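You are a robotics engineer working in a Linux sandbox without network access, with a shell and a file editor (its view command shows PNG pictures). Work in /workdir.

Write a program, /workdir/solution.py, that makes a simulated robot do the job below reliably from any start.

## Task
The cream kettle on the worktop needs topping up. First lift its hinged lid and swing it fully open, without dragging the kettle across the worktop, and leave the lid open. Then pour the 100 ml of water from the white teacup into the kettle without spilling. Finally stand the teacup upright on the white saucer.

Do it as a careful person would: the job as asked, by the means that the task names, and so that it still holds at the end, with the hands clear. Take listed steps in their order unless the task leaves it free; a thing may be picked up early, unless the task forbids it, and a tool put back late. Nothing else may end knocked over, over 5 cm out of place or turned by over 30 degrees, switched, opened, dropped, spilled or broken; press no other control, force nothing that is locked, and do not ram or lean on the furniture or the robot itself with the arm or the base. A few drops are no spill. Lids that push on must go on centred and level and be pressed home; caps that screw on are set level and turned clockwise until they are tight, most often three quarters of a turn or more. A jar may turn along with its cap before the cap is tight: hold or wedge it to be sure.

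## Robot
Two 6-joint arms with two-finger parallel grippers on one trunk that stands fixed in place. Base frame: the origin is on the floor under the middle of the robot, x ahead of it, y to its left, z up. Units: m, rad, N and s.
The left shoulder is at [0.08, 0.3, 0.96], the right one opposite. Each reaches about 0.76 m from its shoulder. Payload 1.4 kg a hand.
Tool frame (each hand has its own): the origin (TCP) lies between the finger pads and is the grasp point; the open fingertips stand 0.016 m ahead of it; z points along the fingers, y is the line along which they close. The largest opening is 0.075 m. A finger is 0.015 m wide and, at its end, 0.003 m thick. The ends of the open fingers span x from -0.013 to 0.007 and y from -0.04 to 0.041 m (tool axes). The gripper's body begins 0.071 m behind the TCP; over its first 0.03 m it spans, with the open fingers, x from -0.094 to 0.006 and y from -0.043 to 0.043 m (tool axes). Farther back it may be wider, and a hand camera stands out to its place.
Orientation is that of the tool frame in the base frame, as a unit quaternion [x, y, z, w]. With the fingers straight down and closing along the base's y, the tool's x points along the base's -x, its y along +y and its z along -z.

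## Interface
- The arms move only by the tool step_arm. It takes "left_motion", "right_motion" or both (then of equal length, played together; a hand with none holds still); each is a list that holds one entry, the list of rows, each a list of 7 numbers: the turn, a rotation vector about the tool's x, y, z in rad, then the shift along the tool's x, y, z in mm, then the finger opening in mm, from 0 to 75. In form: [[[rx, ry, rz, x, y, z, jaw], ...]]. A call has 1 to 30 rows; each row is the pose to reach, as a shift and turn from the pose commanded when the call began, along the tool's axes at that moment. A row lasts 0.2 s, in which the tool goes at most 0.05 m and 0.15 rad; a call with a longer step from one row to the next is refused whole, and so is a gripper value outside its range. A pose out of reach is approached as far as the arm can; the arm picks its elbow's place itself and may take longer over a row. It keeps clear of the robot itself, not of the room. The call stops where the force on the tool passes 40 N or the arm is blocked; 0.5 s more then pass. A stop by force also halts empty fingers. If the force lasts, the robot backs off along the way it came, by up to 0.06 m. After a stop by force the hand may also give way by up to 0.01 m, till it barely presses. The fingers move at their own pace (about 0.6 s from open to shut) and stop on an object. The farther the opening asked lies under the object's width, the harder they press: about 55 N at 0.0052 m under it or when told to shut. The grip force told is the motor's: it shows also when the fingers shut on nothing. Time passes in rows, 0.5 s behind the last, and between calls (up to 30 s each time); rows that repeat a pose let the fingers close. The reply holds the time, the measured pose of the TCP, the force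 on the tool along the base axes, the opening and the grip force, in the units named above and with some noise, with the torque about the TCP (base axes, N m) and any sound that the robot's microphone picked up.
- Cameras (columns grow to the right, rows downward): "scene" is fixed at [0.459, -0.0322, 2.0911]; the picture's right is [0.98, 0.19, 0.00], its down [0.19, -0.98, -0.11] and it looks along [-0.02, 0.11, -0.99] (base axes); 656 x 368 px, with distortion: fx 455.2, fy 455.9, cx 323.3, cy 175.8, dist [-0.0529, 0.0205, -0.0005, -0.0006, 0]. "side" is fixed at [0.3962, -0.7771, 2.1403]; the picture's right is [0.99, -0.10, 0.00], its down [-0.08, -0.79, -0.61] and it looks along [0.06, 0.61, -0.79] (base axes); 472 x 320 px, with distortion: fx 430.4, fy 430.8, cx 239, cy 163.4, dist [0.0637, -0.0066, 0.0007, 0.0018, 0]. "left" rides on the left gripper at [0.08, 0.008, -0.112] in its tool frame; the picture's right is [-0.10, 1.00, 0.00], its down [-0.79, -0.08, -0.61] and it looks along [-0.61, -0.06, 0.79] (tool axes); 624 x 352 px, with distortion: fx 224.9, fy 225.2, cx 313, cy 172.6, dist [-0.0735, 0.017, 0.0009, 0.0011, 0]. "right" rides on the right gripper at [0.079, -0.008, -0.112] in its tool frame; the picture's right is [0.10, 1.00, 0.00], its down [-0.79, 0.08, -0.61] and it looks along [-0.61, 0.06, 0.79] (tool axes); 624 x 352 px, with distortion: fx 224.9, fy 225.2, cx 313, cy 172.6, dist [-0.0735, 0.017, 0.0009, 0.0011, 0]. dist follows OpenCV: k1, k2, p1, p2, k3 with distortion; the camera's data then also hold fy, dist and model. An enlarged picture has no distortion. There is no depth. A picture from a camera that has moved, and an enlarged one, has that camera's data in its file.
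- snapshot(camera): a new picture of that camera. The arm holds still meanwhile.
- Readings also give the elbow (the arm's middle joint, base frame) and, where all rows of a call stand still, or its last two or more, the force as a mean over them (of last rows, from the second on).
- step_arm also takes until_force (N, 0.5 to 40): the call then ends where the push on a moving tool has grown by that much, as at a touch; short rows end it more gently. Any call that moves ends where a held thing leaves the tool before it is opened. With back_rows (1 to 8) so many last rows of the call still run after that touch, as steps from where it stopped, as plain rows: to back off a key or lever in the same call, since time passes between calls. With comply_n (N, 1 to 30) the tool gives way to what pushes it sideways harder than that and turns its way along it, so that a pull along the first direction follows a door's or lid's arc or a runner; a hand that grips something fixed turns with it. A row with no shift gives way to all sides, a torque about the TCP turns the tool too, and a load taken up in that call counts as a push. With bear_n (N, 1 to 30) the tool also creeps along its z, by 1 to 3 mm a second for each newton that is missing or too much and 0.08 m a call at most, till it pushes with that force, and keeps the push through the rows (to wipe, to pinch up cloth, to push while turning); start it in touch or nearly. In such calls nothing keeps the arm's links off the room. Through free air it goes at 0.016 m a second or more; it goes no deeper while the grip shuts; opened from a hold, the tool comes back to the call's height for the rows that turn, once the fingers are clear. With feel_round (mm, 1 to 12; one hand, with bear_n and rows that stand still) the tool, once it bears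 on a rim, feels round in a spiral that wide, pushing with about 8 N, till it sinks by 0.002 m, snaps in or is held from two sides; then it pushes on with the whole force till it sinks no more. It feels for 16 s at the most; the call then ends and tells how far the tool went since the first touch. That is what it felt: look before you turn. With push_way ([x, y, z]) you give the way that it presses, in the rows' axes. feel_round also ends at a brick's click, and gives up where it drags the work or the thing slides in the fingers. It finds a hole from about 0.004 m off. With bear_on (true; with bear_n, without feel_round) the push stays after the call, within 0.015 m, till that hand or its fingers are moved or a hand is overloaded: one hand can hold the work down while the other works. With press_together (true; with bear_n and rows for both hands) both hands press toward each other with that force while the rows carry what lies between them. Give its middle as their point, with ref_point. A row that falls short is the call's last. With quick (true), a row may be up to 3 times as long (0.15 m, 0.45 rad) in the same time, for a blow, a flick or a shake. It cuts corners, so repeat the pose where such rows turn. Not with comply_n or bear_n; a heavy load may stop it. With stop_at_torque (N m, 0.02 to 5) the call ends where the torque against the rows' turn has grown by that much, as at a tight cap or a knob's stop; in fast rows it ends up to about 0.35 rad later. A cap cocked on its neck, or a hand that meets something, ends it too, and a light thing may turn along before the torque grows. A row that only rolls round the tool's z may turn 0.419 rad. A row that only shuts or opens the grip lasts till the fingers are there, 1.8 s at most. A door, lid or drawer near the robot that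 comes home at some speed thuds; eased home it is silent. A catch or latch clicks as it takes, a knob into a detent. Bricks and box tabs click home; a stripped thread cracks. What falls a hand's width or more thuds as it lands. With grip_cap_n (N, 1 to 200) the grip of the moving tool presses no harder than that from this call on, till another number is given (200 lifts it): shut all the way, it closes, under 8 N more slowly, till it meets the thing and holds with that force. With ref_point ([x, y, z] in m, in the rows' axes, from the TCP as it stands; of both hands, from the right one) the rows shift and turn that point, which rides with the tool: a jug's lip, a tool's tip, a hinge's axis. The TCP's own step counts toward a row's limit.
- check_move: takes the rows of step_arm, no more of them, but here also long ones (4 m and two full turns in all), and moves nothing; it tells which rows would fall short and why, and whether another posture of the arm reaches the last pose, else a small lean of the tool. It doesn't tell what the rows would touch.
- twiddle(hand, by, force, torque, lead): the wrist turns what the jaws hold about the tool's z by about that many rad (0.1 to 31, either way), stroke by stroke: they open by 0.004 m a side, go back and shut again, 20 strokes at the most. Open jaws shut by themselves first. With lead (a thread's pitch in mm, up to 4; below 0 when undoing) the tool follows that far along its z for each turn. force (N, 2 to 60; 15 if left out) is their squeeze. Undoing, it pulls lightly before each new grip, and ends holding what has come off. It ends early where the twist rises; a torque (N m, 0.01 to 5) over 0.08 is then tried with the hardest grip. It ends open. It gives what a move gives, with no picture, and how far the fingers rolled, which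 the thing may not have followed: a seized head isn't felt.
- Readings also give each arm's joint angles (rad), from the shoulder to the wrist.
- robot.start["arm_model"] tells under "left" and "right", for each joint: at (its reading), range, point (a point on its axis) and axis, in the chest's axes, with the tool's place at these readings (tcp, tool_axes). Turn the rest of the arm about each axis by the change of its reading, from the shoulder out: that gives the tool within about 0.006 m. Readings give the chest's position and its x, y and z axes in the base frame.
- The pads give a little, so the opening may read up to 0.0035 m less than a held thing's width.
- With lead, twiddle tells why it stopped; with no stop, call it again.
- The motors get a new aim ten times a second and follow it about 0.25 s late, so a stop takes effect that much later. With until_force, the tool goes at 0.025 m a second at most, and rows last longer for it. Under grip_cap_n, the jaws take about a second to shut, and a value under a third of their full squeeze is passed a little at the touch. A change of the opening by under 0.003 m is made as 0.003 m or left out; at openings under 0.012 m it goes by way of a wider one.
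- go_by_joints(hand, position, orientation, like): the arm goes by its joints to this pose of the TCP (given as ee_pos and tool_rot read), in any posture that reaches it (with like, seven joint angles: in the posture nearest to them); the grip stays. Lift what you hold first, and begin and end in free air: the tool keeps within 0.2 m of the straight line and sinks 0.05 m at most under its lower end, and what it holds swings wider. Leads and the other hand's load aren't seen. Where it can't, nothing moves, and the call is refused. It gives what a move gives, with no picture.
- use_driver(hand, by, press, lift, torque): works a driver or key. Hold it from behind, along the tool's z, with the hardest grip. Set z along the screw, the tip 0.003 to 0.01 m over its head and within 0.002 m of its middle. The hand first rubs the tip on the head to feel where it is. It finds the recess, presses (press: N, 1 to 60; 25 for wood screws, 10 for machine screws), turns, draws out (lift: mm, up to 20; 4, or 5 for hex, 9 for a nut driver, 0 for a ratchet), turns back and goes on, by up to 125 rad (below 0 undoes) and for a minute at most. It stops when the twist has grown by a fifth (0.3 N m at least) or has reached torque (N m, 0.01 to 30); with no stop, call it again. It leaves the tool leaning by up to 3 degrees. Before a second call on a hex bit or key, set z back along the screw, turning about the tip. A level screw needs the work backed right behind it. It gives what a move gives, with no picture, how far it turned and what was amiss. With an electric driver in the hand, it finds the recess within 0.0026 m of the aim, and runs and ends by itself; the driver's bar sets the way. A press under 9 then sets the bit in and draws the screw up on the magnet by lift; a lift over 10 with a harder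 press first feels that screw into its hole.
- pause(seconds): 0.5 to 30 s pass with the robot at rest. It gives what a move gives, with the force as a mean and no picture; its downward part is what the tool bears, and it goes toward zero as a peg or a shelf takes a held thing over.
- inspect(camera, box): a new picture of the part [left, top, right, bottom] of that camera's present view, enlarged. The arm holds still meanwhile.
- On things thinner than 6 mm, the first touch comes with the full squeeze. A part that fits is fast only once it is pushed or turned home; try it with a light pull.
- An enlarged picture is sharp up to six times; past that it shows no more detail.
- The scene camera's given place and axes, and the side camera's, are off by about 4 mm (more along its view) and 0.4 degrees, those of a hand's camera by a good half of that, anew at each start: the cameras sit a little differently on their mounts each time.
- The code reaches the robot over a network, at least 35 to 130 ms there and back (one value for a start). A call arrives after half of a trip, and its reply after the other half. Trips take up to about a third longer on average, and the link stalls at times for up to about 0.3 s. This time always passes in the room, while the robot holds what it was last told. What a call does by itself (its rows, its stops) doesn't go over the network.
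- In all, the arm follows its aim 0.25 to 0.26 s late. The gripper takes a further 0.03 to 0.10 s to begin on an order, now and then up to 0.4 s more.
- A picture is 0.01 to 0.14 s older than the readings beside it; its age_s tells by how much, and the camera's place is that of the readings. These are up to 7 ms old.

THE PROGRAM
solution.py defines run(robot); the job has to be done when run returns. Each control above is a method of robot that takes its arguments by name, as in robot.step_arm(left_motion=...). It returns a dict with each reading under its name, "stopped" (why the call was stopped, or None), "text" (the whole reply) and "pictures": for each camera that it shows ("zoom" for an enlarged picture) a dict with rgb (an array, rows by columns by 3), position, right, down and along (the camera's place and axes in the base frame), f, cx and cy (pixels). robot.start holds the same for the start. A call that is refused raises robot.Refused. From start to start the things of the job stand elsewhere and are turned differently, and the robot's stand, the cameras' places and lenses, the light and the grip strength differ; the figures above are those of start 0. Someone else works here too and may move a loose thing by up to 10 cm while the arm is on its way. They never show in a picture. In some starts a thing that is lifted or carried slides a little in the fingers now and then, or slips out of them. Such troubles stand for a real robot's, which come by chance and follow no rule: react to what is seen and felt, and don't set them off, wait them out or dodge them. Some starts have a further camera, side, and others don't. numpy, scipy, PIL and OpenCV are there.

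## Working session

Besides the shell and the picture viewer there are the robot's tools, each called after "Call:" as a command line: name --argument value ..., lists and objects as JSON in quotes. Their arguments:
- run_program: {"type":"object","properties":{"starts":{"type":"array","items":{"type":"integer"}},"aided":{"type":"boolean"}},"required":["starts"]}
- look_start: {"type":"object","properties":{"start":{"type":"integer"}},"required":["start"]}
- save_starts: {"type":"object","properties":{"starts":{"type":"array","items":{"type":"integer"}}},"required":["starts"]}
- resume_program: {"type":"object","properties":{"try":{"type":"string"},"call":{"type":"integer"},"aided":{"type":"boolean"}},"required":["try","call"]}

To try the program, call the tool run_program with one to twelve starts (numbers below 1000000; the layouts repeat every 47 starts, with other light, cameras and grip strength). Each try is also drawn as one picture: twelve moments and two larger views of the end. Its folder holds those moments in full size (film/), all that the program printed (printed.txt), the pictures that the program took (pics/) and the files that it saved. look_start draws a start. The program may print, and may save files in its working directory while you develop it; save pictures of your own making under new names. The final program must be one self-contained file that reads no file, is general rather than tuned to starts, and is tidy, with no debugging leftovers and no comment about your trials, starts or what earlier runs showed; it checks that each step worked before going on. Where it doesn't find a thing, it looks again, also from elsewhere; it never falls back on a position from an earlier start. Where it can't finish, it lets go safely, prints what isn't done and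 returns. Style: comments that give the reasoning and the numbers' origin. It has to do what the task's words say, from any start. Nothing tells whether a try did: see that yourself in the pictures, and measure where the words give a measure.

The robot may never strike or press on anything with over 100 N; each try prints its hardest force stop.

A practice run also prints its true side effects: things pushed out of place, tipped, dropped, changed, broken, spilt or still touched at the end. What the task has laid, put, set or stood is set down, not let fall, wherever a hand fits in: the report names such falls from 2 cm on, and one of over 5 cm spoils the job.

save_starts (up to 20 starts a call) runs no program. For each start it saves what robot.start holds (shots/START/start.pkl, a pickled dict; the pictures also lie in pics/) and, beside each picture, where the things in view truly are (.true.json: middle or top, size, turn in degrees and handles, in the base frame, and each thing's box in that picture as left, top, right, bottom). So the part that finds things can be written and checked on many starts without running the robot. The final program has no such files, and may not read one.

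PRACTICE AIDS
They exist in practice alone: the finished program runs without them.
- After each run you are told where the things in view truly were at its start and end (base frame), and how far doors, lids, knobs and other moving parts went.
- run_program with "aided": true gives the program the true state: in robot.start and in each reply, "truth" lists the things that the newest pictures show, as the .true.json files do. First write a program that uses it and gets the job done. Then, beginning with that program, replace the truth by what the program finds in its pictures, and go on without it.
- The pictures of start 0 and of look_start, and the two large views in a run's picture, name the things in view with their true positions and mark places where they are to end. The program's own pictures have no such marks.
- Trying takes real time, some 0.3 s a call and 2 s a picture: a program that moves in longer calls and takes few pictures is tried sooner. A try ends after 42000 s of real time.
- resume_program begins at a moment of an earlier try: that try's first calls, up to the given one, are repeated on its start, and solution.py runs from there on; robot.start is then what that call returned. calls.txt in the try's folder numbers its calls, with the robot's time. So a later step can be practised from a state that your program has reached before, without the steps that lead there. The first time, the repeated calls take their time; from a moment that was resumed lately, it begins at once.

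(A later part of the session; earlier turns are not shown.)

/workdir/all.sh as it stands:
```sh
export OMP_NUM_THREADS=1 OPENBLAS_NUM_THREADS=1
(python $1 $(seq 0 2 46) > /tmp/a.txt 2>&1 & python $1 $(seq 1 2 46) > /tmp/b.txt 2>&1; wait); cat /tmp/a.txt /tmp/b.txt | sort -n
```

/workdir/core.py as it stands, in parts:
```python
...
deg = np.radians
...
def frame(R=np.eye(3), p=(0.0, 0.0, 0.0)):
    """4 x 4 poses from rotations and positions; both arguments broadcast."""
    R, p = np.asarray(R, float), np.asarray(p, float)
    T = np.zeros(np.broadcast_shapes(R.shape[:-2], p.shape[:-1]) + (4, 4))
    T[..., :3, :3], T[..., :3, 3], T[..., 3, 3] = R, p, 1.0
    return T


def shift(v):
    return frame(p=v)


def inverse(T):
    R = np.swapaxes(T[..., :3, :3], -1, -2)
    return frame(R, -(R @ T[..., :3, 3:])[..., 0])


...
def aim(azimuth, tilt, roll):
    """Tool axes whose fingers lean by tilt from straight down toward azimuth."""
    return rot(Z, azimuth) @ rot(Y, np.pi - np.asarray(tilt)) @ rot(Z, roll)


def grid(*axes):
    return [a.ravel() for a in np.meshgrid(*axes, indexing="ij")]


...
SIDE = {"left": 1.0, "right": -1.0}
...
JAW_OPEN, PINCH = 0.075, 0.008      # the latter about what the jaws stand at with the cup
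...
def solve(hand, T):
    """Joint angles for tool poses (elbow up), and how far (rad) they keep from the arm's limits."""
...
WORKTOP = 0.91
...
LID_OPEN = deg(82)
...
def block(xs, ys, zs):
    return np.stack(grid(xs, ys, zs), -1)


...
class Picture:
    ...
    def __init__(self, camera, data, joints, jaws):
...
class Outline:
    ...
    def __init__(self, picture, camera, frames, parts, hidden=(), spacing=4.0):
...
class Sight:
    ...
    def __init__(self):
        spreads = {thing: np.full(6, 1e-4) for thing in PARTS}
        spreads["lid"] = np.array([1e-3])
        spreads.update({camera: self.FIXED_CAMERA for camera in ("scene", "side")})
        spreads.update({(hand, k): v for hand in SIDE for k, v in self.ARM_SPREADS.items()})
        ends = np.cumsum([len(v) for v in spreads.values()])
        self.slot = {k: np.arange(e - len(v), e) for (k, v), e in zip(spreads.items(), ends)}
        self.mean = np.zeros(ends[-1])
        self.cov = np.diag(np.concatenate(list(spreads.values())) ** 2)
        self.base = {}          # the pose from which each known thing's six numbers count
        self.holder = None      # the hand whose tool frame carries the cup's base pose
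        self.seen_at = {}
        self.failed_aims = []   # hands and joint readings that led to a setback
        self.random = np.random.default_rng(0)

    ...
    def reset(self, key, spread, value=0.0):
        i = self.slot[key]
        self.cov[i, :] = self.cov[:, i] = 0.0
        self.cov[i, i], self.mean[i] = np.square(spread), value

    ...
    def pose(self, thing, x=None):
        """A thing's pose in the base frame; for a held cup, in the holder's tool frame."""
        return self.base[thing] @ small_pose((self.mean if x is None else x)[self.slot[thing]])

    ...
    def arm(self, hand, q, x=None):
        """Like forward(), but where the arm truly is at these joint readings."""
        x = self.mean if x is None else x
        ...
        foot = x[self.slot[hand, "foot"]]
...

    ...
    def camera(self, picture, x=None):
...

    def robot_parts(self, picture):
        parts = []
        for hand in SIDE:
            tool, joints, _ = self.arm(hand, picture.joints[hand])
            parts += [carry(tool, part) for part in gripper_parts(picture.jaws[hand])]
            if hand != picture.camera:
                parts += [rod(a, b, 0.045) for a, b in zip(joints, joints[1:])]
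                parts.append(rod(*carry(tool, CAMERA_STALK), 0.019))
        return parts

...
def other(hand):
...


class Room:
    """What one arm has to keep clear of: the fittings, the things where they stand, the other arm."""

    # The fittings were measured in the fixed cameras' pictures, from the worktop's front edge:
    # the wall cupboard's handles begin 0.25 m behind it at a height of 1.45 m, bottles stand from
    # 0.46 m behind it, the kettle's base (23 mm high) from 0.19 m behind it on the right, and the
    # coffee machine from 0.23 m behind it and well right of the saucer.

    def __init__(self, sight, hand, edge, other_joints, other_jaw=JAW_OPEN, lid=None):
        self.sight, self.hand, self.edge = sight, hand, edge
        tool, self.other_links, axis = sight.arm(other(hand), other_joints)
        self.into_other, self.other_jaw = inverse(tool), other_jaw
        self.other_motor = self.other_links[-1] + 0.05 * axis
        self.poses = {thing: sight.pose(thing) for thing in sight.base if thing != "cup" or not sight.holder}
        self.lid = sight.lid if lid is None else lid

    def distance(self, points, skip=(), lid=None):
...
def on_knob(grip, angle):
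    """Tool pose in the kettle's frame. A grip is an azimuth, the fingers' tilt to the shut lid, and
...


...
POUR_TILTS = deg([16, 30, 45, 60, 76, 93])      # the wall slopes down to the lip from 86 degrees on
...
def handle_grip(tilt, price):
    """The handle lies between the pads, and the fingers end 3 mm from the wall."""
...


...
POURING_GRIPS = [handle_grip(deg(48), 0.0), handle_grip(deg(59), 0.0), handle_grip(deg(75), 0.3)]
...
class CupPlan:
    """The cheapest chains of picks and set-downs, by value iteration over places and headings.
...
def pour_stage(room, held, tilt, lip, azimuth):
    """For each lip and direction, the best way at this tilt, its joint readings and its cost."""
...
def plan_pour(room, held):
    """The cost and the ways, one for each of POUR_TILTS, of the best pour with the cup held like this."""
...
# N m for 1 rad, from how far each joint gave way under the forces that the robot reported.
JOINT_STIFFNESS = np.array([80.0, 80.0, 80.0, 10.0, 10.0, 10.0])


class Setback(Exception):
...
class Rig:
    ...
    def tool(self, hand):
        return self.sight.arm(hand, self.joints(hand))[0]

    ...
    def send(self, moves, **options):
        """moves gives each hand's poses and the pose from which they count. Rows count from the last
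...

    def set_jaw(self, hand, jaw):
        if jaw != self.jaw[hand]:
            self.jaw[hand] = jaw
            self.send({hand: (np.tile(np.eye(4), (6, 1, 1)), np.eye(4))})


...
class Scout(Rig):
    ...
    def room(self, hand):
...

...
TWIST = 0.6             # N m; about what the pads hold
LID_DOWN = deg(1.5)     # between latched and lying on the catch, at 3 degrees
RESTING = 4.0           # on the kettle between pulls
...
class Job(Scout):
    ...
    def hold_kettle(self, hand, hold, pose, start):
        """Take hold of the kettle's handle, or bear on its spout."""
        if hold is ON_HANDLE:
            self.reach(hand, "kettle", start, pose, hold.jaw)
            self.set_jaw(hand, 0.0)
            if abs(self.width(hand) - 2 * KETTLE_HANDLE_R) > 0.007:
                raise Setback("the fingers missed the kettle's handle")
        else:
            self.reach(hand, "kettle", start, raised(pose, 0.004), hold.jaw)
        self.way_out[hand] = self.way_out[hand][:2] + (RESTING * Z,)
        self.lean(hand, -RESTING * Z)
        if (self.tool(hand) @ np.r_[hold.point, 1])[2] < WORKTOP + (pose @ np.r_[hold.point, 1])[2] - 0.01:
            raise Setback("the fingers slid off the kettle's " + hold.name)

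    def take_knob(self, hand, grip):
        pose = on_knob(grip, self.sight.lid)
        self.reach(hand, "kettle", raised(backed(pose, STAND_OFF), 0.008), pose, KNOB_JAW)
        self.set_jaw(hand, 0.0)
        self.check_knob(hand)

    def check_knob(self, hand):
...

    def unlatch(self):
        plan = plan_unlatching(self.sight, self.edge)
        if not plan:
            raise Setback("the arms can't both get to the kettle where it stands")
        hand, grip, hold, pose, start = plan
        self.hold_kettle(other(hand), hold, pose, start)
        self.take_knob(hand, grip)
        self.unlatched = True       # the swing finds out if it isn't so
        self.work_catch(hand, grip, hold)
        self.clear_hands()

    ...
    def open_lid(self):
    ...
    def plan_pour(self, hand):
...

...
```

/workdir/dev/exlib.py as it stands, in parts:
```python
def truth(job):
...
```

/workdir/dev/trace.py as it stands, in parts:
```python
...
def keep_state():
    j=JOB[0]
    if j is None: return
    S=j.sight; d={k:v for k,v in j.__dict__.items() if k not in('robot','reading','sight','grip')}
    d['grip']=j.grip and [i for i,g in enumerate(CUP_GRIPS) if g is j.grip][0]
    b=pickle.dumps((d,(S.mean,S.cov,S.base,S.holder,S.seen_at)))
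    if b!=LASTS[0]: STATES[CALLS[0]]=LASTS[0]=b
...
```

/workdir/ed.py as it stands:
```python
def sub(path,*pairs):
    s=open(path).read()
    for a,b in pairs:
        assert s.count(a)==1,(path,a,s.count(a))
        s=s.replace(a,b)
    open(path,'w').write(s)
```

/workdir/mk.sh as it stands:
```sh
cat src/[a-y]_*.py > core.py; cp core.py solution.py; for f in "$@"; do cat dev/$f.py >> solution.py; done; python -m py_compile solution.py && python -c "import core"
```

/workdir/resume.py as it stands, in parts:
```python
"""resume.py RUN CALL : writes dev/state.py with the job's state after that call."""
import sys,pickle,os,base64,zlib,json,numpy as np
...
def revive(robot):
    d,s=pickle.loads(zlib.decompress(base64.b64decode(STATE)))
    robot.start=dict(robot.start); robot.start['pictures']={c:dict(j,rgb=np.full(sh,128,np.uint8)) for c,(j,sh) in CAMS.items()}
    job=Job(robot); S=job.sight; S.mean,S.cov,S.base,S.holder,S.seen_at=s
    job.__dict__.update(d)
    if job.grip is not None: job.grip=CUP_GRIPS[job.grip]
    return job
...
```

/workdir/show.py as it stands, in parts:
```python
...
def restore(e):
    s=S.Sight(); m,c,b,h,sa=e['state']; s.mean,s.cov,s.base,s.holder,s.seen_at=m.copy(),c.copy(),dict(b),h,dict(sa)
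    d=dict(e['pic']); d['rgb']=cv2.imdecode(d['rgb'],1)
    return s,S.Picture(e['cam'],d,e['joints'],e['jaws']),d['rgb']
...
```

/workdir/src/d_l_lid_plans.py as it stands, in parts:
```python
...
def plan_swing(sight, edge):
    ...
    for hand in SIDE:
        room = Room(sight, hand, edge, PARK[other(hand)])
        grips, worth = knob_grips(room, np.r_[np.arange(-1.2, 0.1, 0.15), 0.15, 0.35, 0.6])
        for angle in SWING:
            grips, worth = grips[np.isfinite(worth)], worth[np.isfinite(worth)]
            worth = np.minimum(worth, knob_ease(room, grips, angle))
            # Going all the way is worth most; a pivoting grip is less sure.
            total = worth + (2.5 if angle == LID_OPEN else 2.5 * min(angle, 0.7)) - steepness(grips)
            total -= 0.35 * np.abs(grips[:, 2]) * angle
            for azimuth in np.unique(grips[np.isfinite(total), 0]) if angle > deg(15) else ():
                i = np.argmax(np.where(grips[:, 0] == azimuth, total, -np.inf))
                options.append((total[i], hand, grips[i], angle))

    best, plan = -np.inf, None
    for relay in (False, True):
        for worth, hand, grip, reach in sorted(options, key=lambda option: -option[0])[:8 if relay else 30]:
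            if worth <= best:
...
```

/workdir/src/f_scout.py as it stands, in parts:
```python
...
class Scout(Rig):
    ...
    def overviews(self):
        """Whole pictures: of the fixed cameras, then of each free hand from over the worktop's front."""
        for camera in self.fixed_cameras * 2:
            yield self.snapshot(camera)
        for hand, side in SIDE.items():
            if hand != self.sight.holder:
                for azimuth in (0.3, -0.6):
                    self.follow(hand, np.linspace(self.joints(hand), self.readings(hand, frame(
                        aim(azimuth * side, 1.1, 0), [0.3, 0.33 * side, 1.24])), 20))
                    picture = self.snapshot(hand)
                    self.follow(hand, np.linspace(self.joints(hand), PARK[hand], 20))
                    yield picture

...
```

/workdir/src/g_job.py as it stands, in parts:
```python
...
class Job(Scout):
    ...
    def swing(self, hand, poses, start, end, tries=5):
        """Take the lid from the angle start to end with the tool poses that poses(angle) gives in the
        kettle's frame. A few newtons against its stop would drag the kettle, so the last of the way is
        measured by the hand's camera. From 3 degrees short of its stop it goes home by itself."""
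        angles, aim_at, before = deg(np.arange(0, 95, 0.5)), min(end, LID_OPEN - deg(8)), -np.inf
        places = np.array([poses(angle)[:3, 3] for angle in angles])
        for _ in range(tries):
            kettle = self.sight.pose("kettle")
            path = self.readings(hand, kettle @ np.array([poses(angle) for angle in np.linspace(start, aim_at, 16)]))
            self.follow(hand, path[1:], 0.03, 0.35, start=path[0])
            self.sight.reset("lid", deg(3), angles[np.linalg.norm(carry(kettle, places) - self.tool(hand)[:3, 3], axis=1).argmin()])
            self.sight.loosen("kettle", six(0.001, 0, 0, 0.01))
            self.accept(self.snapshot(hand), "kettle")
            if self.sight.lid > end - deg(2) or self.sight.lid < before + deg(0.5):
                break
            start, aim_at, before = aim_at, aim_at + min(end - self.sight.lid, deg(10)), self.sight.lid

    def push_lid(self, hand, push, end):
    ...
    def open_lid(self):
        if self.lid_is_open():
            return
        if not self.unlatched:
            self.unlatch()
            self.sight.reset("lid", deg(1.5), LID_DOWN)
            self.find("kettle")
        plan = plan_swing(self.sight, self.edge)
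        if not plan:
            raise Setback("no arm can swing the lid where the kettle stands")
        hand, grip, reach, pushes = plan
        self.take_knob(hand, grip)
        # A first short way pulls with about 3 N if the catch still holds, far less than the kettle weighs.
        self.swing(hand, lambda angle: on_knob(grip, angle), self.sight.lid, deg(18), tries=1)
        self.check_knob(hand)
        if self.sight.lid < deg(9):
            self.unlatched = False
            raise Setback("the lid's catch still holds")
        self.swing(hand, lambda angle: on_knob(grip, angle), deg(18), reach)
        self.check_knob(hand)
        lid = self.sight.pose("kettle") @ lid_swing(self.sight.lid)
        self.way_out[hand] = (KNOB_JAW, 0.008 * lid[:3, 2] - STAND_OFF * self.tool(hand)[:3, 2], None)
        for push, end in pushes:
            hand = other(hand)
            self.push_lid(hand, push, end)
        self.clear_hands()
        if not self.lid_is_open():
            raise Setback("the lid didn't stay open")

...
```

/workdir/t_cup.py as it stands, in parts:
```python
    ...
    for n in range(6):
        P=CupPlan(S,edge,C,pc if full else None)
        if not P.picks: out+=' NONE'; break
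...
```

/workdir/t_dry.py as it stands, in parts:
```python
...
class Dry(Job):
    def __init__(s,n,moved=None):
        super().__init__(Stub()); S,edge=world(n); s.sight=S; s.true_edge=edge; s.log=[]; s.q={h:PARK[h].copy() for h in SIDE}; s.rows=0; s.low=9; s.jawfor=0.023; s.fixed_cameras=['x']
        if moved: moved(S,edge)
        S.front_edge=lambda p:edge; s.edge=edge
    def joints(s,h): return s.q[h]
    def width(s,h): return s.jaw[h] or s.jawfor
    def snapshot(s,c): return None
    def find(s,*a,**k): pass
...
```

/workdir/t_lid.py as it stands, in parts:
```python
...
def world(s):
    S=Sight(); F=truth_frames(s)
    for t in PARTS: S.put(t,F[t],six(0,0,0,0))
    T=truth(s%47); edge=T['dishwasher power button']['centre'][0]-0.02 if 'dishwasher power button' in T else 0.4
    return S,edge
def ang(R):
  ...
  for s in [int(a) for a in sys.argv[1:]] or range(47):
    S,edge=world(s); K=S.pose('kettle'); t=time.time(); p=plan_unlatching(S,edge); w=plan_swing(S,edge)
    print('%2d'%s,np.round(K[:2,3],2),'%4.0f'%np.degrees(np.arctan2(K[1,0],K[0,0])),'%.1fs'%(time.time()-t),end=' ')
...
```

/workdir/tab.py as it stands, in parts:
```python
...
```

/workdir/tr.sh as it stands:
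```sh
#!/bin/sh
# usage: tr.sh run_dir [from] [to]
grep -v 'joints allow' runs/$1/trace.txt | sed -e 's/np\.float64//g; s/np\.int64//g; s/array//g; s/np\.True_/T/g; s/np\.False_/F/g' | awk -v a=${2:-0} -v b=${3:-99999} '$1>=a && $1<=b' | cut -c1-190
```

```bash
cd /workdir && grep -n "edge" src/*.py | grep -vE "picture.edge|self.edge\(|def edge|on edges|picture's edges|an edge|hard edge|the edge|blurred edges|nearest edge|most edges" | cut -c1-170; grep -ln "edge" t_*.py dev/*.py | grep -v state.py
```

```text
src/b_sight.py:427:    def front_edge(self, picture):
src/b_sight.py:428:        """x of the worktop's front edge: the first line across a view from above on the way from the
src/c_room.py:102:    # The fittings were measured in the fixed cameras' pictures, from the worktop's front edge:
src/c_room.py:107:    def __init__(self, sight, hand, edge, other_joints, other_jaw=JAW_OPEN, lid=None):
src/c_room.py:108:        self.sight, self.hand, self.edge = sight, hand, edge
src/c_room.py:118:        found = [to_corner(self.edge + 0.24 - x, 1.445 - z), self.edge + 0.46 - x,
src/c_room.py:123:            found.append(to_corner(self.edge - 0.015 - x, z - WORKTOP))
src/c_room.py:125:            found.append(to_corner(np.maximum(self.edge + 0.18 - x, y + 0.12), z - WORKTOP - 0.025))
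src/c_room.py:135:            found.append(to_corner(self.edge + 0.22 - x, np.maximum(y - self.poses["saucer"][1, 3] + 0.19, z - 1.2)))
src/d_l_lid_plans.py:80:def plan_unlatching(sight, edge):
src/d_l_lid_plans.py:84:        room, holds = Room(sight, other(hand), edge, PARK[hand]), []
src/d_l_lid_plans.py:90:        room = Room(sight, hand, edge, PARK[other(hand)])
src/d_l_lid_plans.py:101:                both = np.min([ease(Room(sight, other(hand), edge, q, KNOB_JAW), kettle @ poses, hold.jaw, lid=0.0,
src/d_l_lid_plans.py:128:    alone = Room(room.sight, room.hand, room.edge, PARK[other(room.hand)])
src/d_l_lid_plans.py:153:        value, rest = plan_pushes(Room(room.sight, other(room.hand), room.edge, q, 0.0), end, False)
src/d_l_lid_plans.py:158:def plan_swing(sight, edge):
src/d_l_lid_plans.py:162:        room = Room(sight, hand, edge, PARK[other(hand)])
src/d_l_lid_plans.py:182:                value, pushes = plan_pushes(Room(sight, other(hand), edge, q, KNOB_JAW), reach, relay)
src/d_m_cup_plans.py:38:# worktop, so the flattest grip works only where it hangs over the front edge.
src/d_m_cup_plans.py:57:    def __init__(self, sight, edge, cup, pour_costs=None):
src/d_m_cup_plans.py:58:        self.rooms = {hand: Room(sight, hand, edge, PARK[other(hand)]) for hand in SIDE}
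src/d_m_cup_plans.py:62:        feet = block(edge + np.array([0.065, 0.1, 0.14, 0.18, 0.22]), np.arange(-0.3, 0.31, 0.05), (WORKTOP,))
src/f_scout.py:6:CLEAR_DEPTH = 0.42      # farther behind its front edge stand bottles and a dish as wide and white as the cup
src/f_scout.py:20:        self.edge = self.last_aim = None
src/f_scout.py:24:        return Room(self.sight, hand, self.edge, self.joints(other(hand)), self.jaw[other(hand)])
src/f_scout.py:102:            high[0] = self.edge + CLEAR_DEPTH
src/f_scout.py:182:        if self.edge is None:
src/f_scout.py:188:        edges = (self.sight.front_edge(self.snapshot(camera)) for camera in self.fixed_cameras)
src/f_scout.py:189:        self.edge = next((edge for edge in edges if edge is not None), None)
src/f_scout.py:190:        if self.edge is None:
src/f_scout.py:191:            raise Setback("the worktop's edge wasn't found")
src/g_job.py:68:        plan = plan_unlatching(self.sight, self.edge)
src/g_job.py:142:        plan = plan_swing(self.sight, self.edge)
src/g_job.py:262:                room = Room(self.sight, hand, self.edge, PARK[other(hand)])
src/g_job.py:305:            plan = CupPlan(self.sight, self.edge, self.taken_from if self.sight.holder else self.cup(), self.pour_costs())
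src/g_job.py:322:            plan = CupPlan(self.sight, self.edge, self.taken_from if self.sight.holder else self.cup())
src/g_job.py:341:        for hand in free if self.edge else ():
src/g_job.py:351:            self.put_cup(CupPlan(self.sight, self.edge, self.taken_from))
t_cup.py
t_dry.py
t_edge.py
t_edge2.py
t_far.py
t_lid.py
t_lid0.py
t_lidshape.py
t_pour.py
t_str.py
t_tmp.py
t_tmp2.py
dev/ex.py
```

```bash
cd /workdir && cat > /tmp/e4.py <<'EOF'
import sys,re,glob; sys.path.insert(0,'/workdir')
from ed import sub
sub('src/c_room.py',
('''    def __init__(self, sight, hand, edge, other_joints, other_jaw=JAW_OPEN, lid=None):
        self.sight, self.hand, self.edge = sight, hand, edge
        tool, self.other_links, axis = sight.arm(other(hand), other_joints)
''','''    def __init__(self, sight, hand, other_joints=None, other_jaw=JAW_OPEN):
        self.sight, self.hand, self.edge, self.lid = sight, hand, sight.edge, sight.lid
        tool, self.other_links, axis = sight.arm(other(hand), PARK[other(hand)] if other_joints is None else other_joints)
'''),
("        self.lid = sight.lid if lid is None else lid\n",""),
('''class Room:
    """What one arm has to keep clear of: the fittings, the things where they stand, the other arm."""
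''','''# Where an idle arm is out of the way and out of the fixed cameras' view of the work.
PARK = {hand: solve(hand, frame(aim(0.9 * side, 0.8, 0), [0.25, 0.55 * side, 1.12]))[0] for hand, side in SIDE.items()}


class Room:
    """What one arm has to keep clear of: the fittings, the things where they stand, and the other arm,
    which is parked unless its joint readings are given."""
'''))
s=open('src/d_l_lid_plans.py').read()
s=re.sub(r'PARK = \{hand.*\n','',s)
s=s.replace('(sight, edge)','(sight)').replace(', edge, PARK[hand])',')').replace(', edge, PARK[other(hand)])',')').replace(', room.edge, PARK[other(room.hand)])',')').replace(', room.edge, q',', q').replace(', edge, q',', q')
open('src/d_l_lid_plans.py','w').write(s)
sub('src/d_m_cup_plans.py',("sight, edge, cup,","sight, cup,"),("Room(sight, hand, edge, PARK[other(hand)])","Room(sight, hand)"),("block(edge + np","block(sight.edge + np"))
s=open('src/f_scout.py').read()
s=s.replace("self.edge = self.last_aim = None","self.last_aim = None").replace("hand, self.edge, self.joints","hand, self.joints").replace("self.edge","self.sight.edge")
open('src/f_scout.py','w').write(s)
s=open('src/g_job.py').read()
s=s.replace("self.sight, hand, self.edge, PARK[other(hand)])","self.sight, hand)").replace("self.sight, self.edge","self.sight").replace("self.edge","self.sight.edge")
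open('src/g_job.py','w').write(s)
sub('src/b_sight.py',
("        self.seen_at = {}\n","        self.edge = None        # x of the worktop's front\n        self.seen_at = {}\n"),
("    def robot_parts(self, picture):\n        parts = []\n",'''    def screens(self, picture):
        """The parts of the robot that may hide things, and the worktop's front for a camera below it."""
        parts, eye = [], self.camera(picture)[:3, 3]
        if self.edge and eye[2] < WORKTOP:
            parts.append(block((self.edge,), eye[1] + np.linspace(-0.3, 0.3, 61), WORKTOP + 0.002 - np.linspace(0, 0.2, 21)))
'''))
for f in glob.glob('src/*.py')+['show.py','t_lidshape.py']:
    s=open(f).read(); open(f,'w').write(s.replace('robot_parts(','screens('))
sub('src/e_rig.py',
('''    def set_jaw(self, hand, jaw):
        if jaw != self.jaw[hand]:
            self.jaw[hand] = jaw
            self.send({hand: (np.tile(np.eye(4), (6, 1, 1)), np.eye(4))})''','''    def set_jaw(self, hand, jaw, squeeze=FULL_SQUEEZE):
        if jaw != self.jaw[hand]:
            self.jaw[hand] = jaw
            self.send({hand: (np.tile(np.eye(4), (6, 1, 1)), np.eye(4))}, grip_cap_n=squeeze)'''),
("JOINT_STIFFNESS = np.array([80.0, 80.0, 80.0, 10.0, 10.0, 10.0])\n","JOINT_STIFFNESS = np.array([80.0, 80.0, 80.0, 10.0, 10.0, 10.0])\nFULL_SQUEEZE = 200      # lifts the cap on the grip\n"))
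sub('src/g_job.py',
("    def take_knob(self, hand, grip):","    def take_knob(self, hand, grip, squeeze):"),
("        self.set_jaw(hand, 0.0)\n        self.check_knob(hand)","        self.set_jaw(hand, 0.0, squeeze)\n        self.check_knob(hand)"),
("        self.take_knob(hand, grip)\n        self.unlatched = True","        self.take_knob(hand, grip, FULL_SQUEEZE)\n        self.unlatched = True"),
("        self.take_knob(hand, grip)\n        # A first","        self.take_knob(hand, grip, LIGHT_SQUEEZE)\n        # A first"),
("LID_DOWN = deg(1.5) ","LIGHT_SQUEEZE = 8       # lets the knob pivot between the pads with 1 N on the kettle, which slides at 2.5 N\nLID_DOWN = deg(1.5) "))
sub('dev/trace.py',("    d['grip']=j.grip and","    d['edge']=S.edge; d['grip']=j.grip and"),("tag='',","tag='',edge=S.edge,"))
sub('resume.py',("    job.__dict__.update(d)\n","    S.edge=d.pop('edge'); job.__dict__.update(d)\n"))
sub('show.py',("    d=dict(e['pic']);","    s.edge=e.get('edge',0.376); d=dict(e['pic']);"))
for f in ('t_lid.py','t_far.py','t_str.py','t_tmp.py','t_cup.py','t_pour.py','t_dry.py'):
    s=open(f).read()
    s=s.replace("    return S,edge","    S.edge=edge; return S,edge").replace("ing(S,edge)","ing(S)").replace("CupPlan(S,edge","CupPlan(S").replace("; s.edge=edge","")
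    open(f,'w').write(s)
EOF
python /tmp/e4.py && sh mk.sh trace spy && python - <<'EOF'
from core import *
for az in (0.3,-0.6):
  for t in (1.1,1.0,0.9):
    print(az,t,np.round(solve('left',frame(aim(az,t,0),[0.3,0.33,1.24]))[0],2))
EOF
python show.py 050_start18 106 110 113 114 -t=cup -w2
cat > dev/ex.py <<'EOF'

def experiment(robot):
    job=revive(robot); JOB[0]=job; job.effort=1
    global plan_swing
    plan_swing=lambda s:('left',np.array([deg(202.5),deg(80),-0.6]),LID_OPEN,[])
    job.lid_is_open=lambda: job.sight.lid>deg(70)
    job.open_lid(); print(truth(job))
EOF
python resume.py 050_start18 72 && sh mk.sh trace spy state exlib ex
```

```text
0.3 1.1 [ 0.07 -0.49  1.4   1.16  1.9   0.17]
0.3 1.0 [ 0.03 -0.39  1.26  1.3   1.85  0.19]
0.3 0.9 [ 0.   -0.28  1.1   1.45  1.81  0.19]
-0.6 1.1 [-0.65 -0.18  1.09  1.68  0.56 -0.94]
-0.6 1.0 [-0.59 -0.1   0.94  1.77  0.68 -0.93]
-0.6 0.9 [-0.52 -0.01  0.77  1.88  0.79 -0.91]
{'cup': (0.95, 84), 'handle': (0.8, 20)} lid 81.8
{} lid 81.8
{'cup': (0.86, 144), 'handle': (0.64, 44)} lid 81.8
{'cup': (0.78, 144), 'handle': (0.46, 52)} lid 81.8
```

Call:
resume_program --try "050_start18" --call 72 --aided true

```text
start 18: the program crashed; ended at 125 s after 0 calls; force stops 0; side effects: none; picture: runs/052_start18/film.png
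truly, at the start (base frame, m): kettle lid middle [0.654, 0.07, 1.109], turned to -0.0 degrees (shut 0.0, open 82.0); teacup middle [0.508, 0.451, 0.941], turned 157.0 degrees; kettle middle [0.629, 0.083, 1.008], turned 153.0 degrees; saucer middle [0.489, -0.242, 0.92], turned -145.0 degrees; dishwasher power button middle [0.4, 0.27, 0.771], slid to -0.0 (shut 0.0, open 0.002); dishwasher program dial middle [0.391, 0.21, 0.777], turned to 0.0 degrees (shut 0.0, open 240.0); dishwasher start button middle [0.4, -0.07, 0.771], slid to -0.0 (shut 0.0, open 0.002); top right waiters' station drawer middle [0.626, -0.372, 0.788], slid to 0.0 (shut 0.0, open 0.475); kettle switch middle [0.651, 0.18, 0.932], turned to -0.0 degrees (shut 0.0, open 14.0); second right waiters' station drawer middle [0.626, -0.372, 0.642], slid to 0.0 (shut 0.0, open 0.475); kettle base middle [0.728, -0.226, 0.921], turned -90.0 degrees
truly, at the end (base frame, m): kettle lid middle [0.655, 0.071, 1.112], turned to 2.8 degrees (shut 0.0, open 82.0); teacup middle [0.508, 0.451, 0.941], turned 157.0 degrees; kettle middle [0.63, 0.084, 1.008], turned 154.0 degrees; saucer middle [0.489, -0.242, 0.92], turned -145.0 degrees; coffee machine pod lever middle [0.685, -0.6, 1.145], turned to -0.0 degrees (shut 0.0, open 95.0); milk jug middle [0.598, -0.794, 0.96], turned -120.0 degrees
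truly, parts that move: kettle lid turns from 0 (shut) to 82 (open) degrees: -0 at the start, -0 to 4.9 on the way, 2.8 at the end; dishwasher power button slides from 0 (shut) to 2 (open) mm: -0 at the start, -0 to -0 on the way, -0 at the end; dishwasher program dial turns from 0 (shut) to 240 (open) degrees: 0 at the start, 0 to 0 on the way, 0 at the end; dishwasher start button slides from 0 (shut) to 2 (open) mm: -0 at the start, -0 to -0 on the way, -0 at the end; top right waiters' station drawer slides from 0 (shut) to 475 (open) mm: 0 at the start, 0 to 0 on the way, 0 at the end; kettle switch turns from 0 (shut) to 14 (open) degrees: -0 at the start, -0 to -0 on the way, 0 at the end; second right waiters' station drawer slides from 0 (shut) to 475 (open) mm: 0 at the start, 0 to 0 on the way, 0 at the end; coffee machine pod lever turns from 0 (shut) to 95 (open) degrees: -0 at the start, -0 to -0 on the way, -0 at the end
Traceback (most recent call last):
  File "solution.py", line 2103, in run
    try: (experiment if 'experiment' in globals() else _run)(Counting(robot))
         ~~~~~~~~~~~~~~~~~~~~~~~~~~~~~~~~~~~~~~~~~~~~~~~~~~~^^^^^^^^^^^^^^^^^
  File "solution.py", line 2163, in experiment
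    job.open_lid(); print(truth(job))
    ~~~~~~~~~~~~^^
  File "solution.py", line 2061, in g
    r=f(self,*a,**k)
  File "solution.py", line 1777, in open_lid
    self.take_knob(hand, grip, LIGHT_SQUEEZE)
    ~~~~~~~~~~~~~~^^^^^^^^^^^^^^^^^^^^^^^^^^^
  File "solution.py", line 1690, in take_knob
    self.reach(hand, "kettle", raised(backed(pose, STAND_OFF), 0.008), pose, KNOB_JAW)
    ~~~~~~~~~~^^^^^^^^^^^^^^^^^^^^^^^^^^^^^^^^^^^^^^^^^^^^^^^^^^^^^^^^^^^^^^^^^^^^^^^^
  File "solution.py", line 2061, in g
    r=f(self,*a,**k)
  File "solution.py", line 1581, in reach
    self.travel(hand, lambda: self.sight.pose(thing) @ start, lambda needed: self.watch(hand, thing, needed))
    ~~~~~~~~~~~^^^^^^^^^^^^^^^^^^^^^^^^^^^^^^^^^^^^^^^^^^^^^^^^^^^^^^^^^^^^^^^^^^^^^^^^^^^^^^^^^^^^^^^^^^^^^^
  File "solution.py", line 1572, in travel
    self.follow(hand, path[:far[-1] + 1], *pace)
    ~~~~~~~~~~~^^^^^^^^^^^^^^^^^^^^^^^^^^^^^^^^^
  File "solution.py", line 1383, in follow
    self.send({hand: (rows, origin)})
    ~~~~~~~~~^^^^^^^^^^^^^^^^^^^^^^^^
  File "solution.py", line 1365, in send
    stopped = self.note(self.robot.step_arm(**options))["stopped"]
                        ~~~~~~~~~~~~~~~~~~~^^^^^^^^^^^
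  File "solution.py", line 2032, in f
    keep_state(); out=getattr(s.r,n)(**k); CALLS[0]+=1; s.last=out
    ~~~~~~~~~~^^
  File "solution.py", line 2023, in keep_state
    b=pickle.dumps((d,(S.mean,S.cov,S.base,S.holder,S.seen_at)))
AttributeError: Can't get local object 'experiment.<locals>.<lambda>'
```

```bash
cd /workdir && ./tr.sh 052_start18 84 | cut -c1-150
```

```text
(no output)
```

```bash
cd /workdir && sed -i 's/job.lid_is_open=lambda: job.sight.lid/Job.lid_is_open=lambda s: job.sight.lid/' dev/ex.py && python - <<'EOF'
from core import *
for p,t in (([0.3,0.33,1.18],1.1),([0.32,0.3,1.18],1.15),([0.3,0.3,1.2],1.2)):
  for az in (0.3,-0.45,-0.6):
    q,sp=solve('left',frame(aim(az,t,0),p)); print(p,t,az,np.round(q,2),round(float(sp),2))
EOF
sh mk.sh trace spy state exlib ex
```

```text
[0.3, 0.33, 1.18] 1.1 0.3 [ 0.07 -0.66  1.78  0.95  1.9   0.17] 0.58
[0.3, 0.33, 1.18] 1.1 -0.45 [-0.6  -0.48  1.63  1.21  0.68 -0.67] 0.32
[0.3, 0.33, 1.18] 1.1 -0.6 [-0.65 -0.36  1.53  1.42  0.56 -0.94] 0.12
[0.32, 0.3, 1.18] 1.15 0.3 [ 0.29 -0.61  1.8   0.88  2.1   0.27] 0.66
[0.32, 0.3, 1.18] 1.15 -0.45 [-0.4  -0.55  1.75  0.96  0.82 -0.43] 0.57
[0.32, 0.3, 1.18] 1.15 -0.6 [-0.47 -0.45  1.67  1.1   0.64 -0.64] 0.43
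[0.3, 0.3, 1.2] 1.2 0.3 [ 0.37 -0.66  1.75  0.94  2.18  0.28] 0.6
[0.3, 0.3, 1.2] 1.2 -0.45 [-0.48 -0.58  1.7   1.04  0.72 -0.46] 0.5
[0.3, 0.3, 1.2] 1.2 -0.6 [-0.56 -0.48  1.61  1.21  0.55 -0.69] 0.32
```

Call:
resume_program --try "050_start18" --call 72 --aided true

```text
start 18: the program ran to its end; ended at 151 s after 18 calls; force stops 0; side effects: kettle lid is still touched; picture: runs/053_start18/film.png
truly, at the start (base frame, m): kettle lid middle [0.654, 0.07, 1.109], turned to -0.0 degrees (shut 0.0, open 82.0); teacup middle [0.508, 0.451, 0.941], turned 157.0 degrees; kettle middle [0.629, 0.083, 1.008], turned 153.0 degrees; saucer middle [0.489, -0.242, 0.92], turned -145.0 degrees; dishwasher power button middle [0.4, 0.27, 0.771], slid to -0.0 (shut 0.0, open 0.002); dishwasher program dial middle [0.391, 0.21, 0.777], turned to 0.0 degrees (shut 0.0, open 240.0); dishwasher start button middle [0.4, -0.07, 0.771], slid to -0.0 (shut 0.0, open 0.002); top right waiters' station drawer middle [0.626, -0.372, 0.788], slid to 0.0 (shut 0.0, open 0.475); kettle switch middle [0.651, 0.18, 0.932], turned to -0.0 degrees (shut 0.0, open 14.0); second right waiters' station drawer middle [0.626, -0.372, 0.642], slid to 0.0 (shut 0.0, open 0.475); kettle base middle [0.728, -0.226, 0.921], turned -90.0 degrees
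truly, at the end (base frame, m): kettle lid middle [0.654, 0.071, 1.117], turned to 7.8 degrees (shut 0.0, open 82.0); teacup middle [0.508, 0.451, 0.941], turned 157.0 degrees; kettle middle [0.63, 0.084, 1.008], turned 154.0 degrees; saucer middle [0.489, -0.242, 0.92], turned -145.0 degrees; kettle switch middle [0.651, 0.181, 0.932], turned to 0.0 degrees (shut 0.0, open 14.0); lid middle [0.898, 0.25, 1.12], turned -90.0 degrees; dishwasher tablet middle [0.908, 0.086, 0.925], turned 180.0 degrees; ramekin middle [0.908, 0.1, 0.933], turned 180.0 degrees; dishwasher tablet middle [0.908, 0.114, 0.925], turned 180.0 degrees; water bottle middle [0.898, 0.25, 1.016], turned -90.0 degrees; kettle base middle [0.728, -0.226, 0.921], turned -90.0 degrees; washing-up liquid's pump middle [0.899, 0.42, 1.106], slid to -0.0 (shut 0.0, open 0.015); coffee machine pod lever middle [0.685, -0.6, 1.145], turned to -0.0 degrees (shut 0.0, open 95.0); milk jug middle [0.598, -0.794, 0.96], turned -120.0 degrees
truly, parts that move: kettle lid turns from 0 (shut) to 82 (open) degrees: -0 at the start, -0 to 7.8 on the way, 7.8 at the end; dishwasher power button slides from 0 (shut) to 2 (open) mm: -0 at the start, -0 to -0 on the way, -0 at the end; dishwasher program dial turns from 0 (shut) to 240 (open) degrees: 0 at the start, 0 to 0 on the way, 0 at the end; dishwasher start button slides from 0 (shut) to 2 (open) mm: -0 at the start, -0 to -0 on the way, -0 at the end; top right waiters' station drawer slides from 0 (shut) to 475 (open) mm: 0 at the start, 0 to 0 on the way, 0 at the end; kettle switch turns from 0 (shut) to 14 (open) degrees: -0 at the start, -0 to -0 on the way, 0 at the end; second right waiters' station drawer slides from 0 (shut) to 475 (open) mm: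 0 at the start, 0 to 0 on the way, 0 at the end; coffee machine pod lever turns from 0 (shut) to 95 (open) degrees: -0 at the start, -0 to -0 on the way, -0 at the end
SETBACK the lid's catch still holds
```

```bash
cd /workdir && ./tr.sh 053_start18 84 | cut -c1-150
```

```text
 85    = [-0.1 -0.5 -0.3]
 87   knob w24 a2.0 [ -9   0 222] [114 734 201] roll -1 TRUE lid 2.8 piv [0.603, 0.097, 1.109] tilt 0 yaw 154.0
 87   swing left
 89    fit 5 left kettle 0.71/520 lid 0.80/104 z1.2 LID 6.5/7.7 [0.603, 0.097, 1.109]
 89    = 6.5
 90   knob w24 a6.6 [ -8   0 228] [116 733 201] roll -6 TRUE lid 7.8 piv [0.603, 0.097, 1.109] tilt 0 yaw 154.0
 90   RAISED Setback("the lid's catch still holds")
```

```bash
cd /workdir && cat > /tmp/e5.py <<'EOF'
import sys,re,glob; sys.path.insert(0,'/workdir')
from ed import sub
sub('src/g_job.py',
("angles, aim_at, before = deg(np.arange(0, 95, 0.5)), min(end, LID_OPEN - deg(8)), -np.inf","angles, aim_at = deg(np.arange(0, 95, 0.5)), min(end, LID_OPEN - deg(8))"),
('''            if self.sight.lid > end - deg(2) or self.sight.lid < before + deg(0.5):
                break
            start, aim_at, before = aim_at, aim_at + min(end - self.sight.lid, deg(10)), self.sight.lid
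''','''            if self.sight.lid > end - deg(2):
                break
            start, aim_at = aim_at, aim_at + min(end - self.sight.lid, deg(10))
        return aim_at if self.sight.lid > end - deg(2) else start
'''),
('''        # A first short way pulls with about 3 N if the catch still holds, far less than the kettle weighs.
        self.swing(hand, lambda angle: on_knob(grip, angle), self.sight.lid, deg(18), tries=1)
''','''        # A first short way pulls with up to 6 N if the catch still holds, less than the kettle weighs.
        self.swing(hand, lambda angle: on_knob(grip, angle), self.sight.lid, deg(17), tries=2)
'''),
("on_knob(grip, angle), deg(18), reach)","on_knob(grip, angle), self.sight.lid, reach)"))
sub('src/g_job.py',("        return aim_at if self.sight.lid > end - deg(2) else start\n",""))
sub('src/f_scout.py',("aim(azimuth * side, 1.1, 0), [0.3, 0.33 * side, 1.24]","aim(azimuth * side, 1.15, 0), [0.3, 0.3 * side, 1.2]"))
EOF
python /tmp/e5.py; sh mk.sh trace spy state exlib ex
```

```text
(no output)
```

Call:
resume_program --try "050_start18" --call 72 --aided true

```text
start 18: the program ran to its end; ended at 168 s after 28 calls; force stops 0; side effects: none; picture: runs/054_start18/film.png
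truly, at the start (base frame, m): kettle lid middle [0.654, 0.07, 1.109], turned to -0.0 degrees (shut 0.0, open 82.0); teacup middle [0.508, 0.451, 0.941], turned 157.0 degrees; kettle middle [0.629, 0.083, 1.008], turned 153.0 degrees; saucer middle [0.489, -0.242, 0.92], turned -145.0 degrees; dishwasher power button middle [0.4, 0.27, 0.771], slid to -0.0 (shut 0.0, open 0.002); dishwasher program dial middle [0.391, 0.21, 0.777], turned to 0.0 degrees (shut 0.0, open 240.0); dishwasher start button middle [0.4, -0.07, 0.771], slid to -0.0 (shut 0.0, open 0.002); top right waiters' station drawer middle [0.626, -0.372, 0.788], slid to 0.0 (shut 0.0, open 0.475); kettle switch middle [0.651, 0.18, 0.932], turned to -0.0 degrees (shut 0.0, open 14.0); second right waiters' station drawer middle [0.626, -0.372, 0.642], slid to 0.0 (shut 0.0, open 0.475); kettle base middle [0.728, -0.226, 0.921], turned -90.0 degrees
truly, at the end (base frame, m): kettle lid middle [0.608, 0.093, 1.166], turned to 81.7 degrees (shut 0.0, open 82.0); teacup middle [0.508, 0.451, 0.941], turned 157.0 degrees; kettle middle [0.627, 0.084, 1.008], turned 152.0 degrees; saucer middle [0.489, -0.242, 0.92], turned -145.0 degrees; coffee machine pod lever middle [0.685, -0.6, 1.145], turned to -0.0 degrees (shut 0.0, open 95.0); milk jug middle [0.598, -0.794, 0.96], turned -120.0 degrees
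truly, parts that move: kettle lid turns from 0 (shut) to 82 (open) degrees: -0 at the start, -0 to 81.7 on the way, 81.7 at the end; dishwasher power button slides from 0 (shut) to 2 (open) mm: -0 at the start, -0 to -0 on the way, -0 at the end; dishwasher program dial turns from 0 (shut) to 240 (open) degrees: 0 at the start, 0 to 0 on the way, 0 at the end; dishwasher start button slides from 0 (shut) to 2 (open) mm: -0 at the start, -0 to -0 on the way, -0 at the end; top right waiters' station drawer slides from 0 (shut) to 475 (open) mm: 0 at the start, 0 to 0 on the way, 0 at the end; kettle switch turns from 0 (shut) to 14 (open) degrees: -0 at the start, -0 to -0 on the way, 0 at the end; second right waiters' station drawer slides from 0 (shut) to 475 (open) mm: 0 at the start, 0 to 0 on the way, 0 at the end; coffee machine pod lever turns from 0 (shut) to 95 (open) degrees: -0 at the start, -0 to -0 on the way, -0 at the end
lid 81.7 piv [0.6, 0.098, 1.109] tilt 0 yaw 152.0
```

```bash
cd /workdir && ./tr.sh 054_start18 84 | cut -c1-150
```

```text
 84    = [ 0.5  0.5 -0.3]
 86   knob w24 a1.6 [ -9   1 222] [115 733 201] roll -1 TRUE lid 2.8 piv [0.603, 0.097, 1.109] tilt 0 yaw 154.0
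 86   swing left
 88    fit 5 left kettle 0.74/560 lid 0.89/108 z1.3 LID 6.5/7.7 [0.603, 0.097, 1.109]
 90    fit 6 left kettle 0.68/620 lid 0.74/168 z0.9 LID 21.3/20.6 [0.603, 0.097, 1.109]
 90    = 21.3
 91   knob w24 a19.4 [  1   1 242] [115 733 201] roll -9 TRUE lid 20.6 piv [0.603, 0.097, 1.109] tilt 0 yaw 154.0
 91   swing left
 93    fit 7 left kettle 0.33/589 lid 0.34/394 z2.1 LID 73.4/72.6 [0.6, 0.098, 1.109]
 95    fit 8 left kettle 0.42/578 lid 0.39/372 z2.6 LID 82.0/80.6 [0.6, 0.098, 1.109]
 95    = 82.5
 96   knob w24 a82.4 [ 74  -3 274] [116 733 201] roll -23 TRUE lid 80.6 piv [0.6, 0.098, 1.109] tilt 0 yaw 152.0
 96   clear_hands
```

```bash
cd /workdir && sed -i 's/total -= 0.35 \* np.abs(grips/total -= 0.5 * np.abs(grips/' src/d_l_lid_plans.py && sed -i 's/    def snapshot(s,c): return None/    def snapshot(s,c): return None\n    def accept(s,*a): return None/' t_dry.py && sh all.sh t_dry.py | cut -c1-110; sh mk.sh trace spy
```

```text
 0 187s cpu  18s Ur98/87-s l8 l1P
 1 174s cpu  16s Ul278/80-s push l1P
 2 192s cpu  28s Ul105/80-s l7 r2P
 3 180s cpu  16s Ul270/80-s l7 l1P
 4 153s cpu  15s Ur105/93-s r1P
 5 194s cpu  20s Ur128/87-s l8 l2P
 6 197s cpu  19s Ur240/93-h l5 r2P
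 7 157s cpu  17s Ul98/80-h l2P
 8 188s cpu  16s Ur90/80-s l5 r1P
 9 184s cpu  16s Ul270/80-s l8 l2P
10 187s cpu  22s Ur270/80-h l8 r2P
11 178s cpu  16s Ur90/80-s l4 r1P
12 191s cpu  17s Ur240/93-h r8 r2P
13 218s cpu  22s Ul255/80-s l4 l4 r2P
14 189s cpu  19s Ur263/93-h l4 r2P
15 192s cpu  24s Ul98/80-h l5 r2P
16 193s cpu  21s Ul105/80-h l8 l2P
17 183s cpu  16s Ul270/80-s l1P r0
18 190s cpu  19s Ur255/93-h l0 r2P
19 198s cpu  20s Ur233/93-h l4 r2P
20 189s cpu  16s Ul255/80-s l8 r2P
21 189s cpu  15s Ul240/93-s l4 l2P
22 191s cpu  19s Ul240/80-s l8 r2P
23 151s cpu  12s Ul263/87-s l2P
24 182s cpu  19s Ul248/87-s l6 r1P
25 185s cpu  23s Ul98/80-h l1P r1
26 183s cpu  15s Ul270/80-s l4 l1P
27 178s cpu  16s Ul278/80-s push l1P
28 212s cpu  17s Ur75/87-s push l5 r1P
29 177s cpu  14s Ul285/87-s push l1P
30 190s cpu  23s Ur128/87-s l7 l2P
31 189s cpu  18s Ul113/87-h l4 l2P
32 188s cpu  15s Ul120/87-h l8 l2P
33 178s cpu  15s Ur90/80-s l0 r1P
34 237s cpu  20s Ul285/87-s push push l0 l2P
35 194s cpu  22s Ur248/80-h l8 l2P
36 189s cpu  17s Ur90/80-s l5 r2P
37  97s cpu   5s Ur225/93-h FAIL pour: no arm can take the cup where it stands
38 195s cpu  26s Ul98/80-h l7 l2P
39 192s cpu  16s Ul90/87-h l8 l2P
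40 190s cpu  14s Ul120/93-h l3 l2P
41 212s cpu  18s Ur83/87-s push l5 l1P
42 184s cpu  15s Ul270/80-s l1P r0
43 226s cpu  20s Ul248/80-s l5 l8 r2P
44 186s cpu  16s Ul98/80-h r0 r2P
45 190s cpu  18s Ur105/87-s l5 r2P
46 183s cpu  13s Ul270/80-s l7 l2P
```

```bash
cd /workdir && cat > t_tmp2.py <<'EOF'
from t_lid import *
for s in [int(a) for a in sys.argv[1:]]:
  o=''
  for dx in (-0.012,0,0.012,0.024):
    S,edge=world(s); S.base['kettle']=shift([dx,0,0])@S.base['kettle']; S.reset('lid',.01,LID_OPEN); K=S.pose('kettle'); c={}
    for h in SIDE:
        room=Room(S,h); room.poses.pop('cup')
        for k,g in enumerate(POURING_GRIPS):
            v=plan_pour(room,inverse(g.tool))[0]
            if v<np.inf: c[h[0]+str(k)]=round(float(v),1)
    o+=' | %s %d'%(c,len(CupPlan(S,S.pose('cup'),{(h,k):c.get(h[0]+str(k),np.inf) for h in SIDE for k in range(3)}).picks))
  print(s,np.round(K[:2,3]-[dx,0],3),'%4.0f'%np.degrees(np.arctan2(K[1,0],K[0,0])),round(edge,2),np.round(S.pose('cup')[:2,3],2),o,flush=True)
EOF
export OMP_NUM_THREADS=1; python t_tmp2.py 37 21 & python t_tmp2.py 19 6 40; wait
```

```text
37 [ 0.698 -0.095] -171 0.33 [0.42 0.08]  | {'l2': 3.8, 'r2': 11.1} 78 | {} 0 | {} 0 | {} 0
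19 [ 0.741 -0.152]  160 0.38 [0.45 0.19]  | {'r2': 1.4} 52 | {'r2': 2.0} 52 | {'r2': 3.1} 52 | {'r2': 5.2} 52
6 [ 0.719 -0.042]  159 0.4 [0.57 0.17]  | {'r2': 1.3} 22 | {'r2': 1.5} 22 | {'r2': 1.8} 22 | {'r2': 2.5} 22
21 [0.732 0.088]  113 0.38 [0.42 0.27]  | {'l1': 3.2, 'l2': 0.9, 'r2': 2.4} 46 | {'l1': 4.2, 'l2': 1.0, 'r2': 3.4} 46 | {'l2': 1.2, 'r2': 5.2} 46 | {'l2': 1.6} 46
40 [0.705 0.018] -165 0.38 [0.52 0.3 ]  | {'l2': 1.3} 38 | {'l2': 1.7} 38 | {'l2': 2.0} 38 | {'l2': 2.9} 38
```

```bash
cd /workdir && cat > t_tmp.py <<'EOF'
from t_lid import *
S,edge=world(37); S.reset('lid',.01,LID_OPEN)
for dx in (0,0.012):
  S.base['kettle']=shift([dx,0,0])@S.base['kettle']
  for h in SIDE:
    room=Room(S,h); room.poses.pop('cup')
    for name,tool in [('75',POURING_GRIPS[2].tool)]+[(str(t),handle_grip(deg(t),0).tool) for t in (84,92)]:
        held=inverse(tool); lip,az=grid(deg(np.arange(45,316,15)),deg(np.arange(0,360,10))); o=''
        for t in POUR_TILTS:
            w,q,c=pour_stage(room,held,t,lip,az); o+=' | %d'%len(c)+(' %.1f l%d a%d'%(c.min(),*np.degrees(w[c.argmin(),1:3])) if len(c) else '')
        print(dx,h,name,o,'%.1f'%plan_pour(room,held)[0])
EOF
python t_tmp.py
```

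```text
0 left 75  | 0 | 8 1.5 l59 a190 | 10 1.1 l75 a200 | 12 0.7 l59 a180 | 12 0.3 l75 a190 | 13 0.3 l75 a190 inf
0 left 84  | 19 0.2 l59 a210 | 14 0.6 l75 a210 | 14 0.6 l75 a200 | 13 0.4 l75 a200 | 11 0.3 l75 a200 | 9 0.2 l75 a200 2.7
0 left 92  | 29 0.1 l90 a230 | 18 0.2 l75 a210 | 17 0.4 l90 a230 | 13 0.4 l75 a200 | 12 0.2 l75 a200 | 9 0.3 l75 a200 2.1
0 right 75  | 0 | 2 1.4 l285 a150 | 1 1.7 l270 a140 | 0 | 0 | 1 1.6 l300 a180 inf
0 right 84  | 8 0.7 l270 a140 | 7 0.8 l270 a130 | 3 1.0 l270 a140 | 1 2.3 l270 a160 | 0 | 0 inf
0 right 92  | 13 0.2 l270 a140 | 10 0.5 l270 a140 | 4 0.7 l270 a140 | 1 2.4 l270 a160 | 0 | 0 inf
0.012 left 75  | 0 | 6 2.1 l59 a200 | 7 1.3 l59 a190 | 10 0.9 l75 a200 | 11 0.6 l59 a190 | 9 0.4 l75 a200 inf
0.012 left 84  | 12 0.6 l75 a220 | 12 1.1 l75 a210 | 11 0.8 l75 a210 | 12 0.7 l75 a200 | 10 0.3 l75 a200 | 9 0.5 l75 a210 4.4
0.012 left 92  | 22 0.2 l90 a250 | 14 0.6 l90 a230 | 11 0.6 l75 a210 | 10 0.6 l75 a210 | 12 0.6 l75 a200 | 7 0.4 l75 a210 3.6
0.012 right 75  | 0 | 0 | 0 | 0 | 0 | 0 inf
0.012 right 84  | 3 1.2 l270 a140 | 2 1.2 l270 a130 | 1 2.3 l285 a170 | 0 | 0 | 0 inf
0.012 right 92  | 8 0.4 l270 a140 | 7 0.9 l270 a130 | 1 2.0 l270 a150 | 0 | 0 | 0 inf
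```

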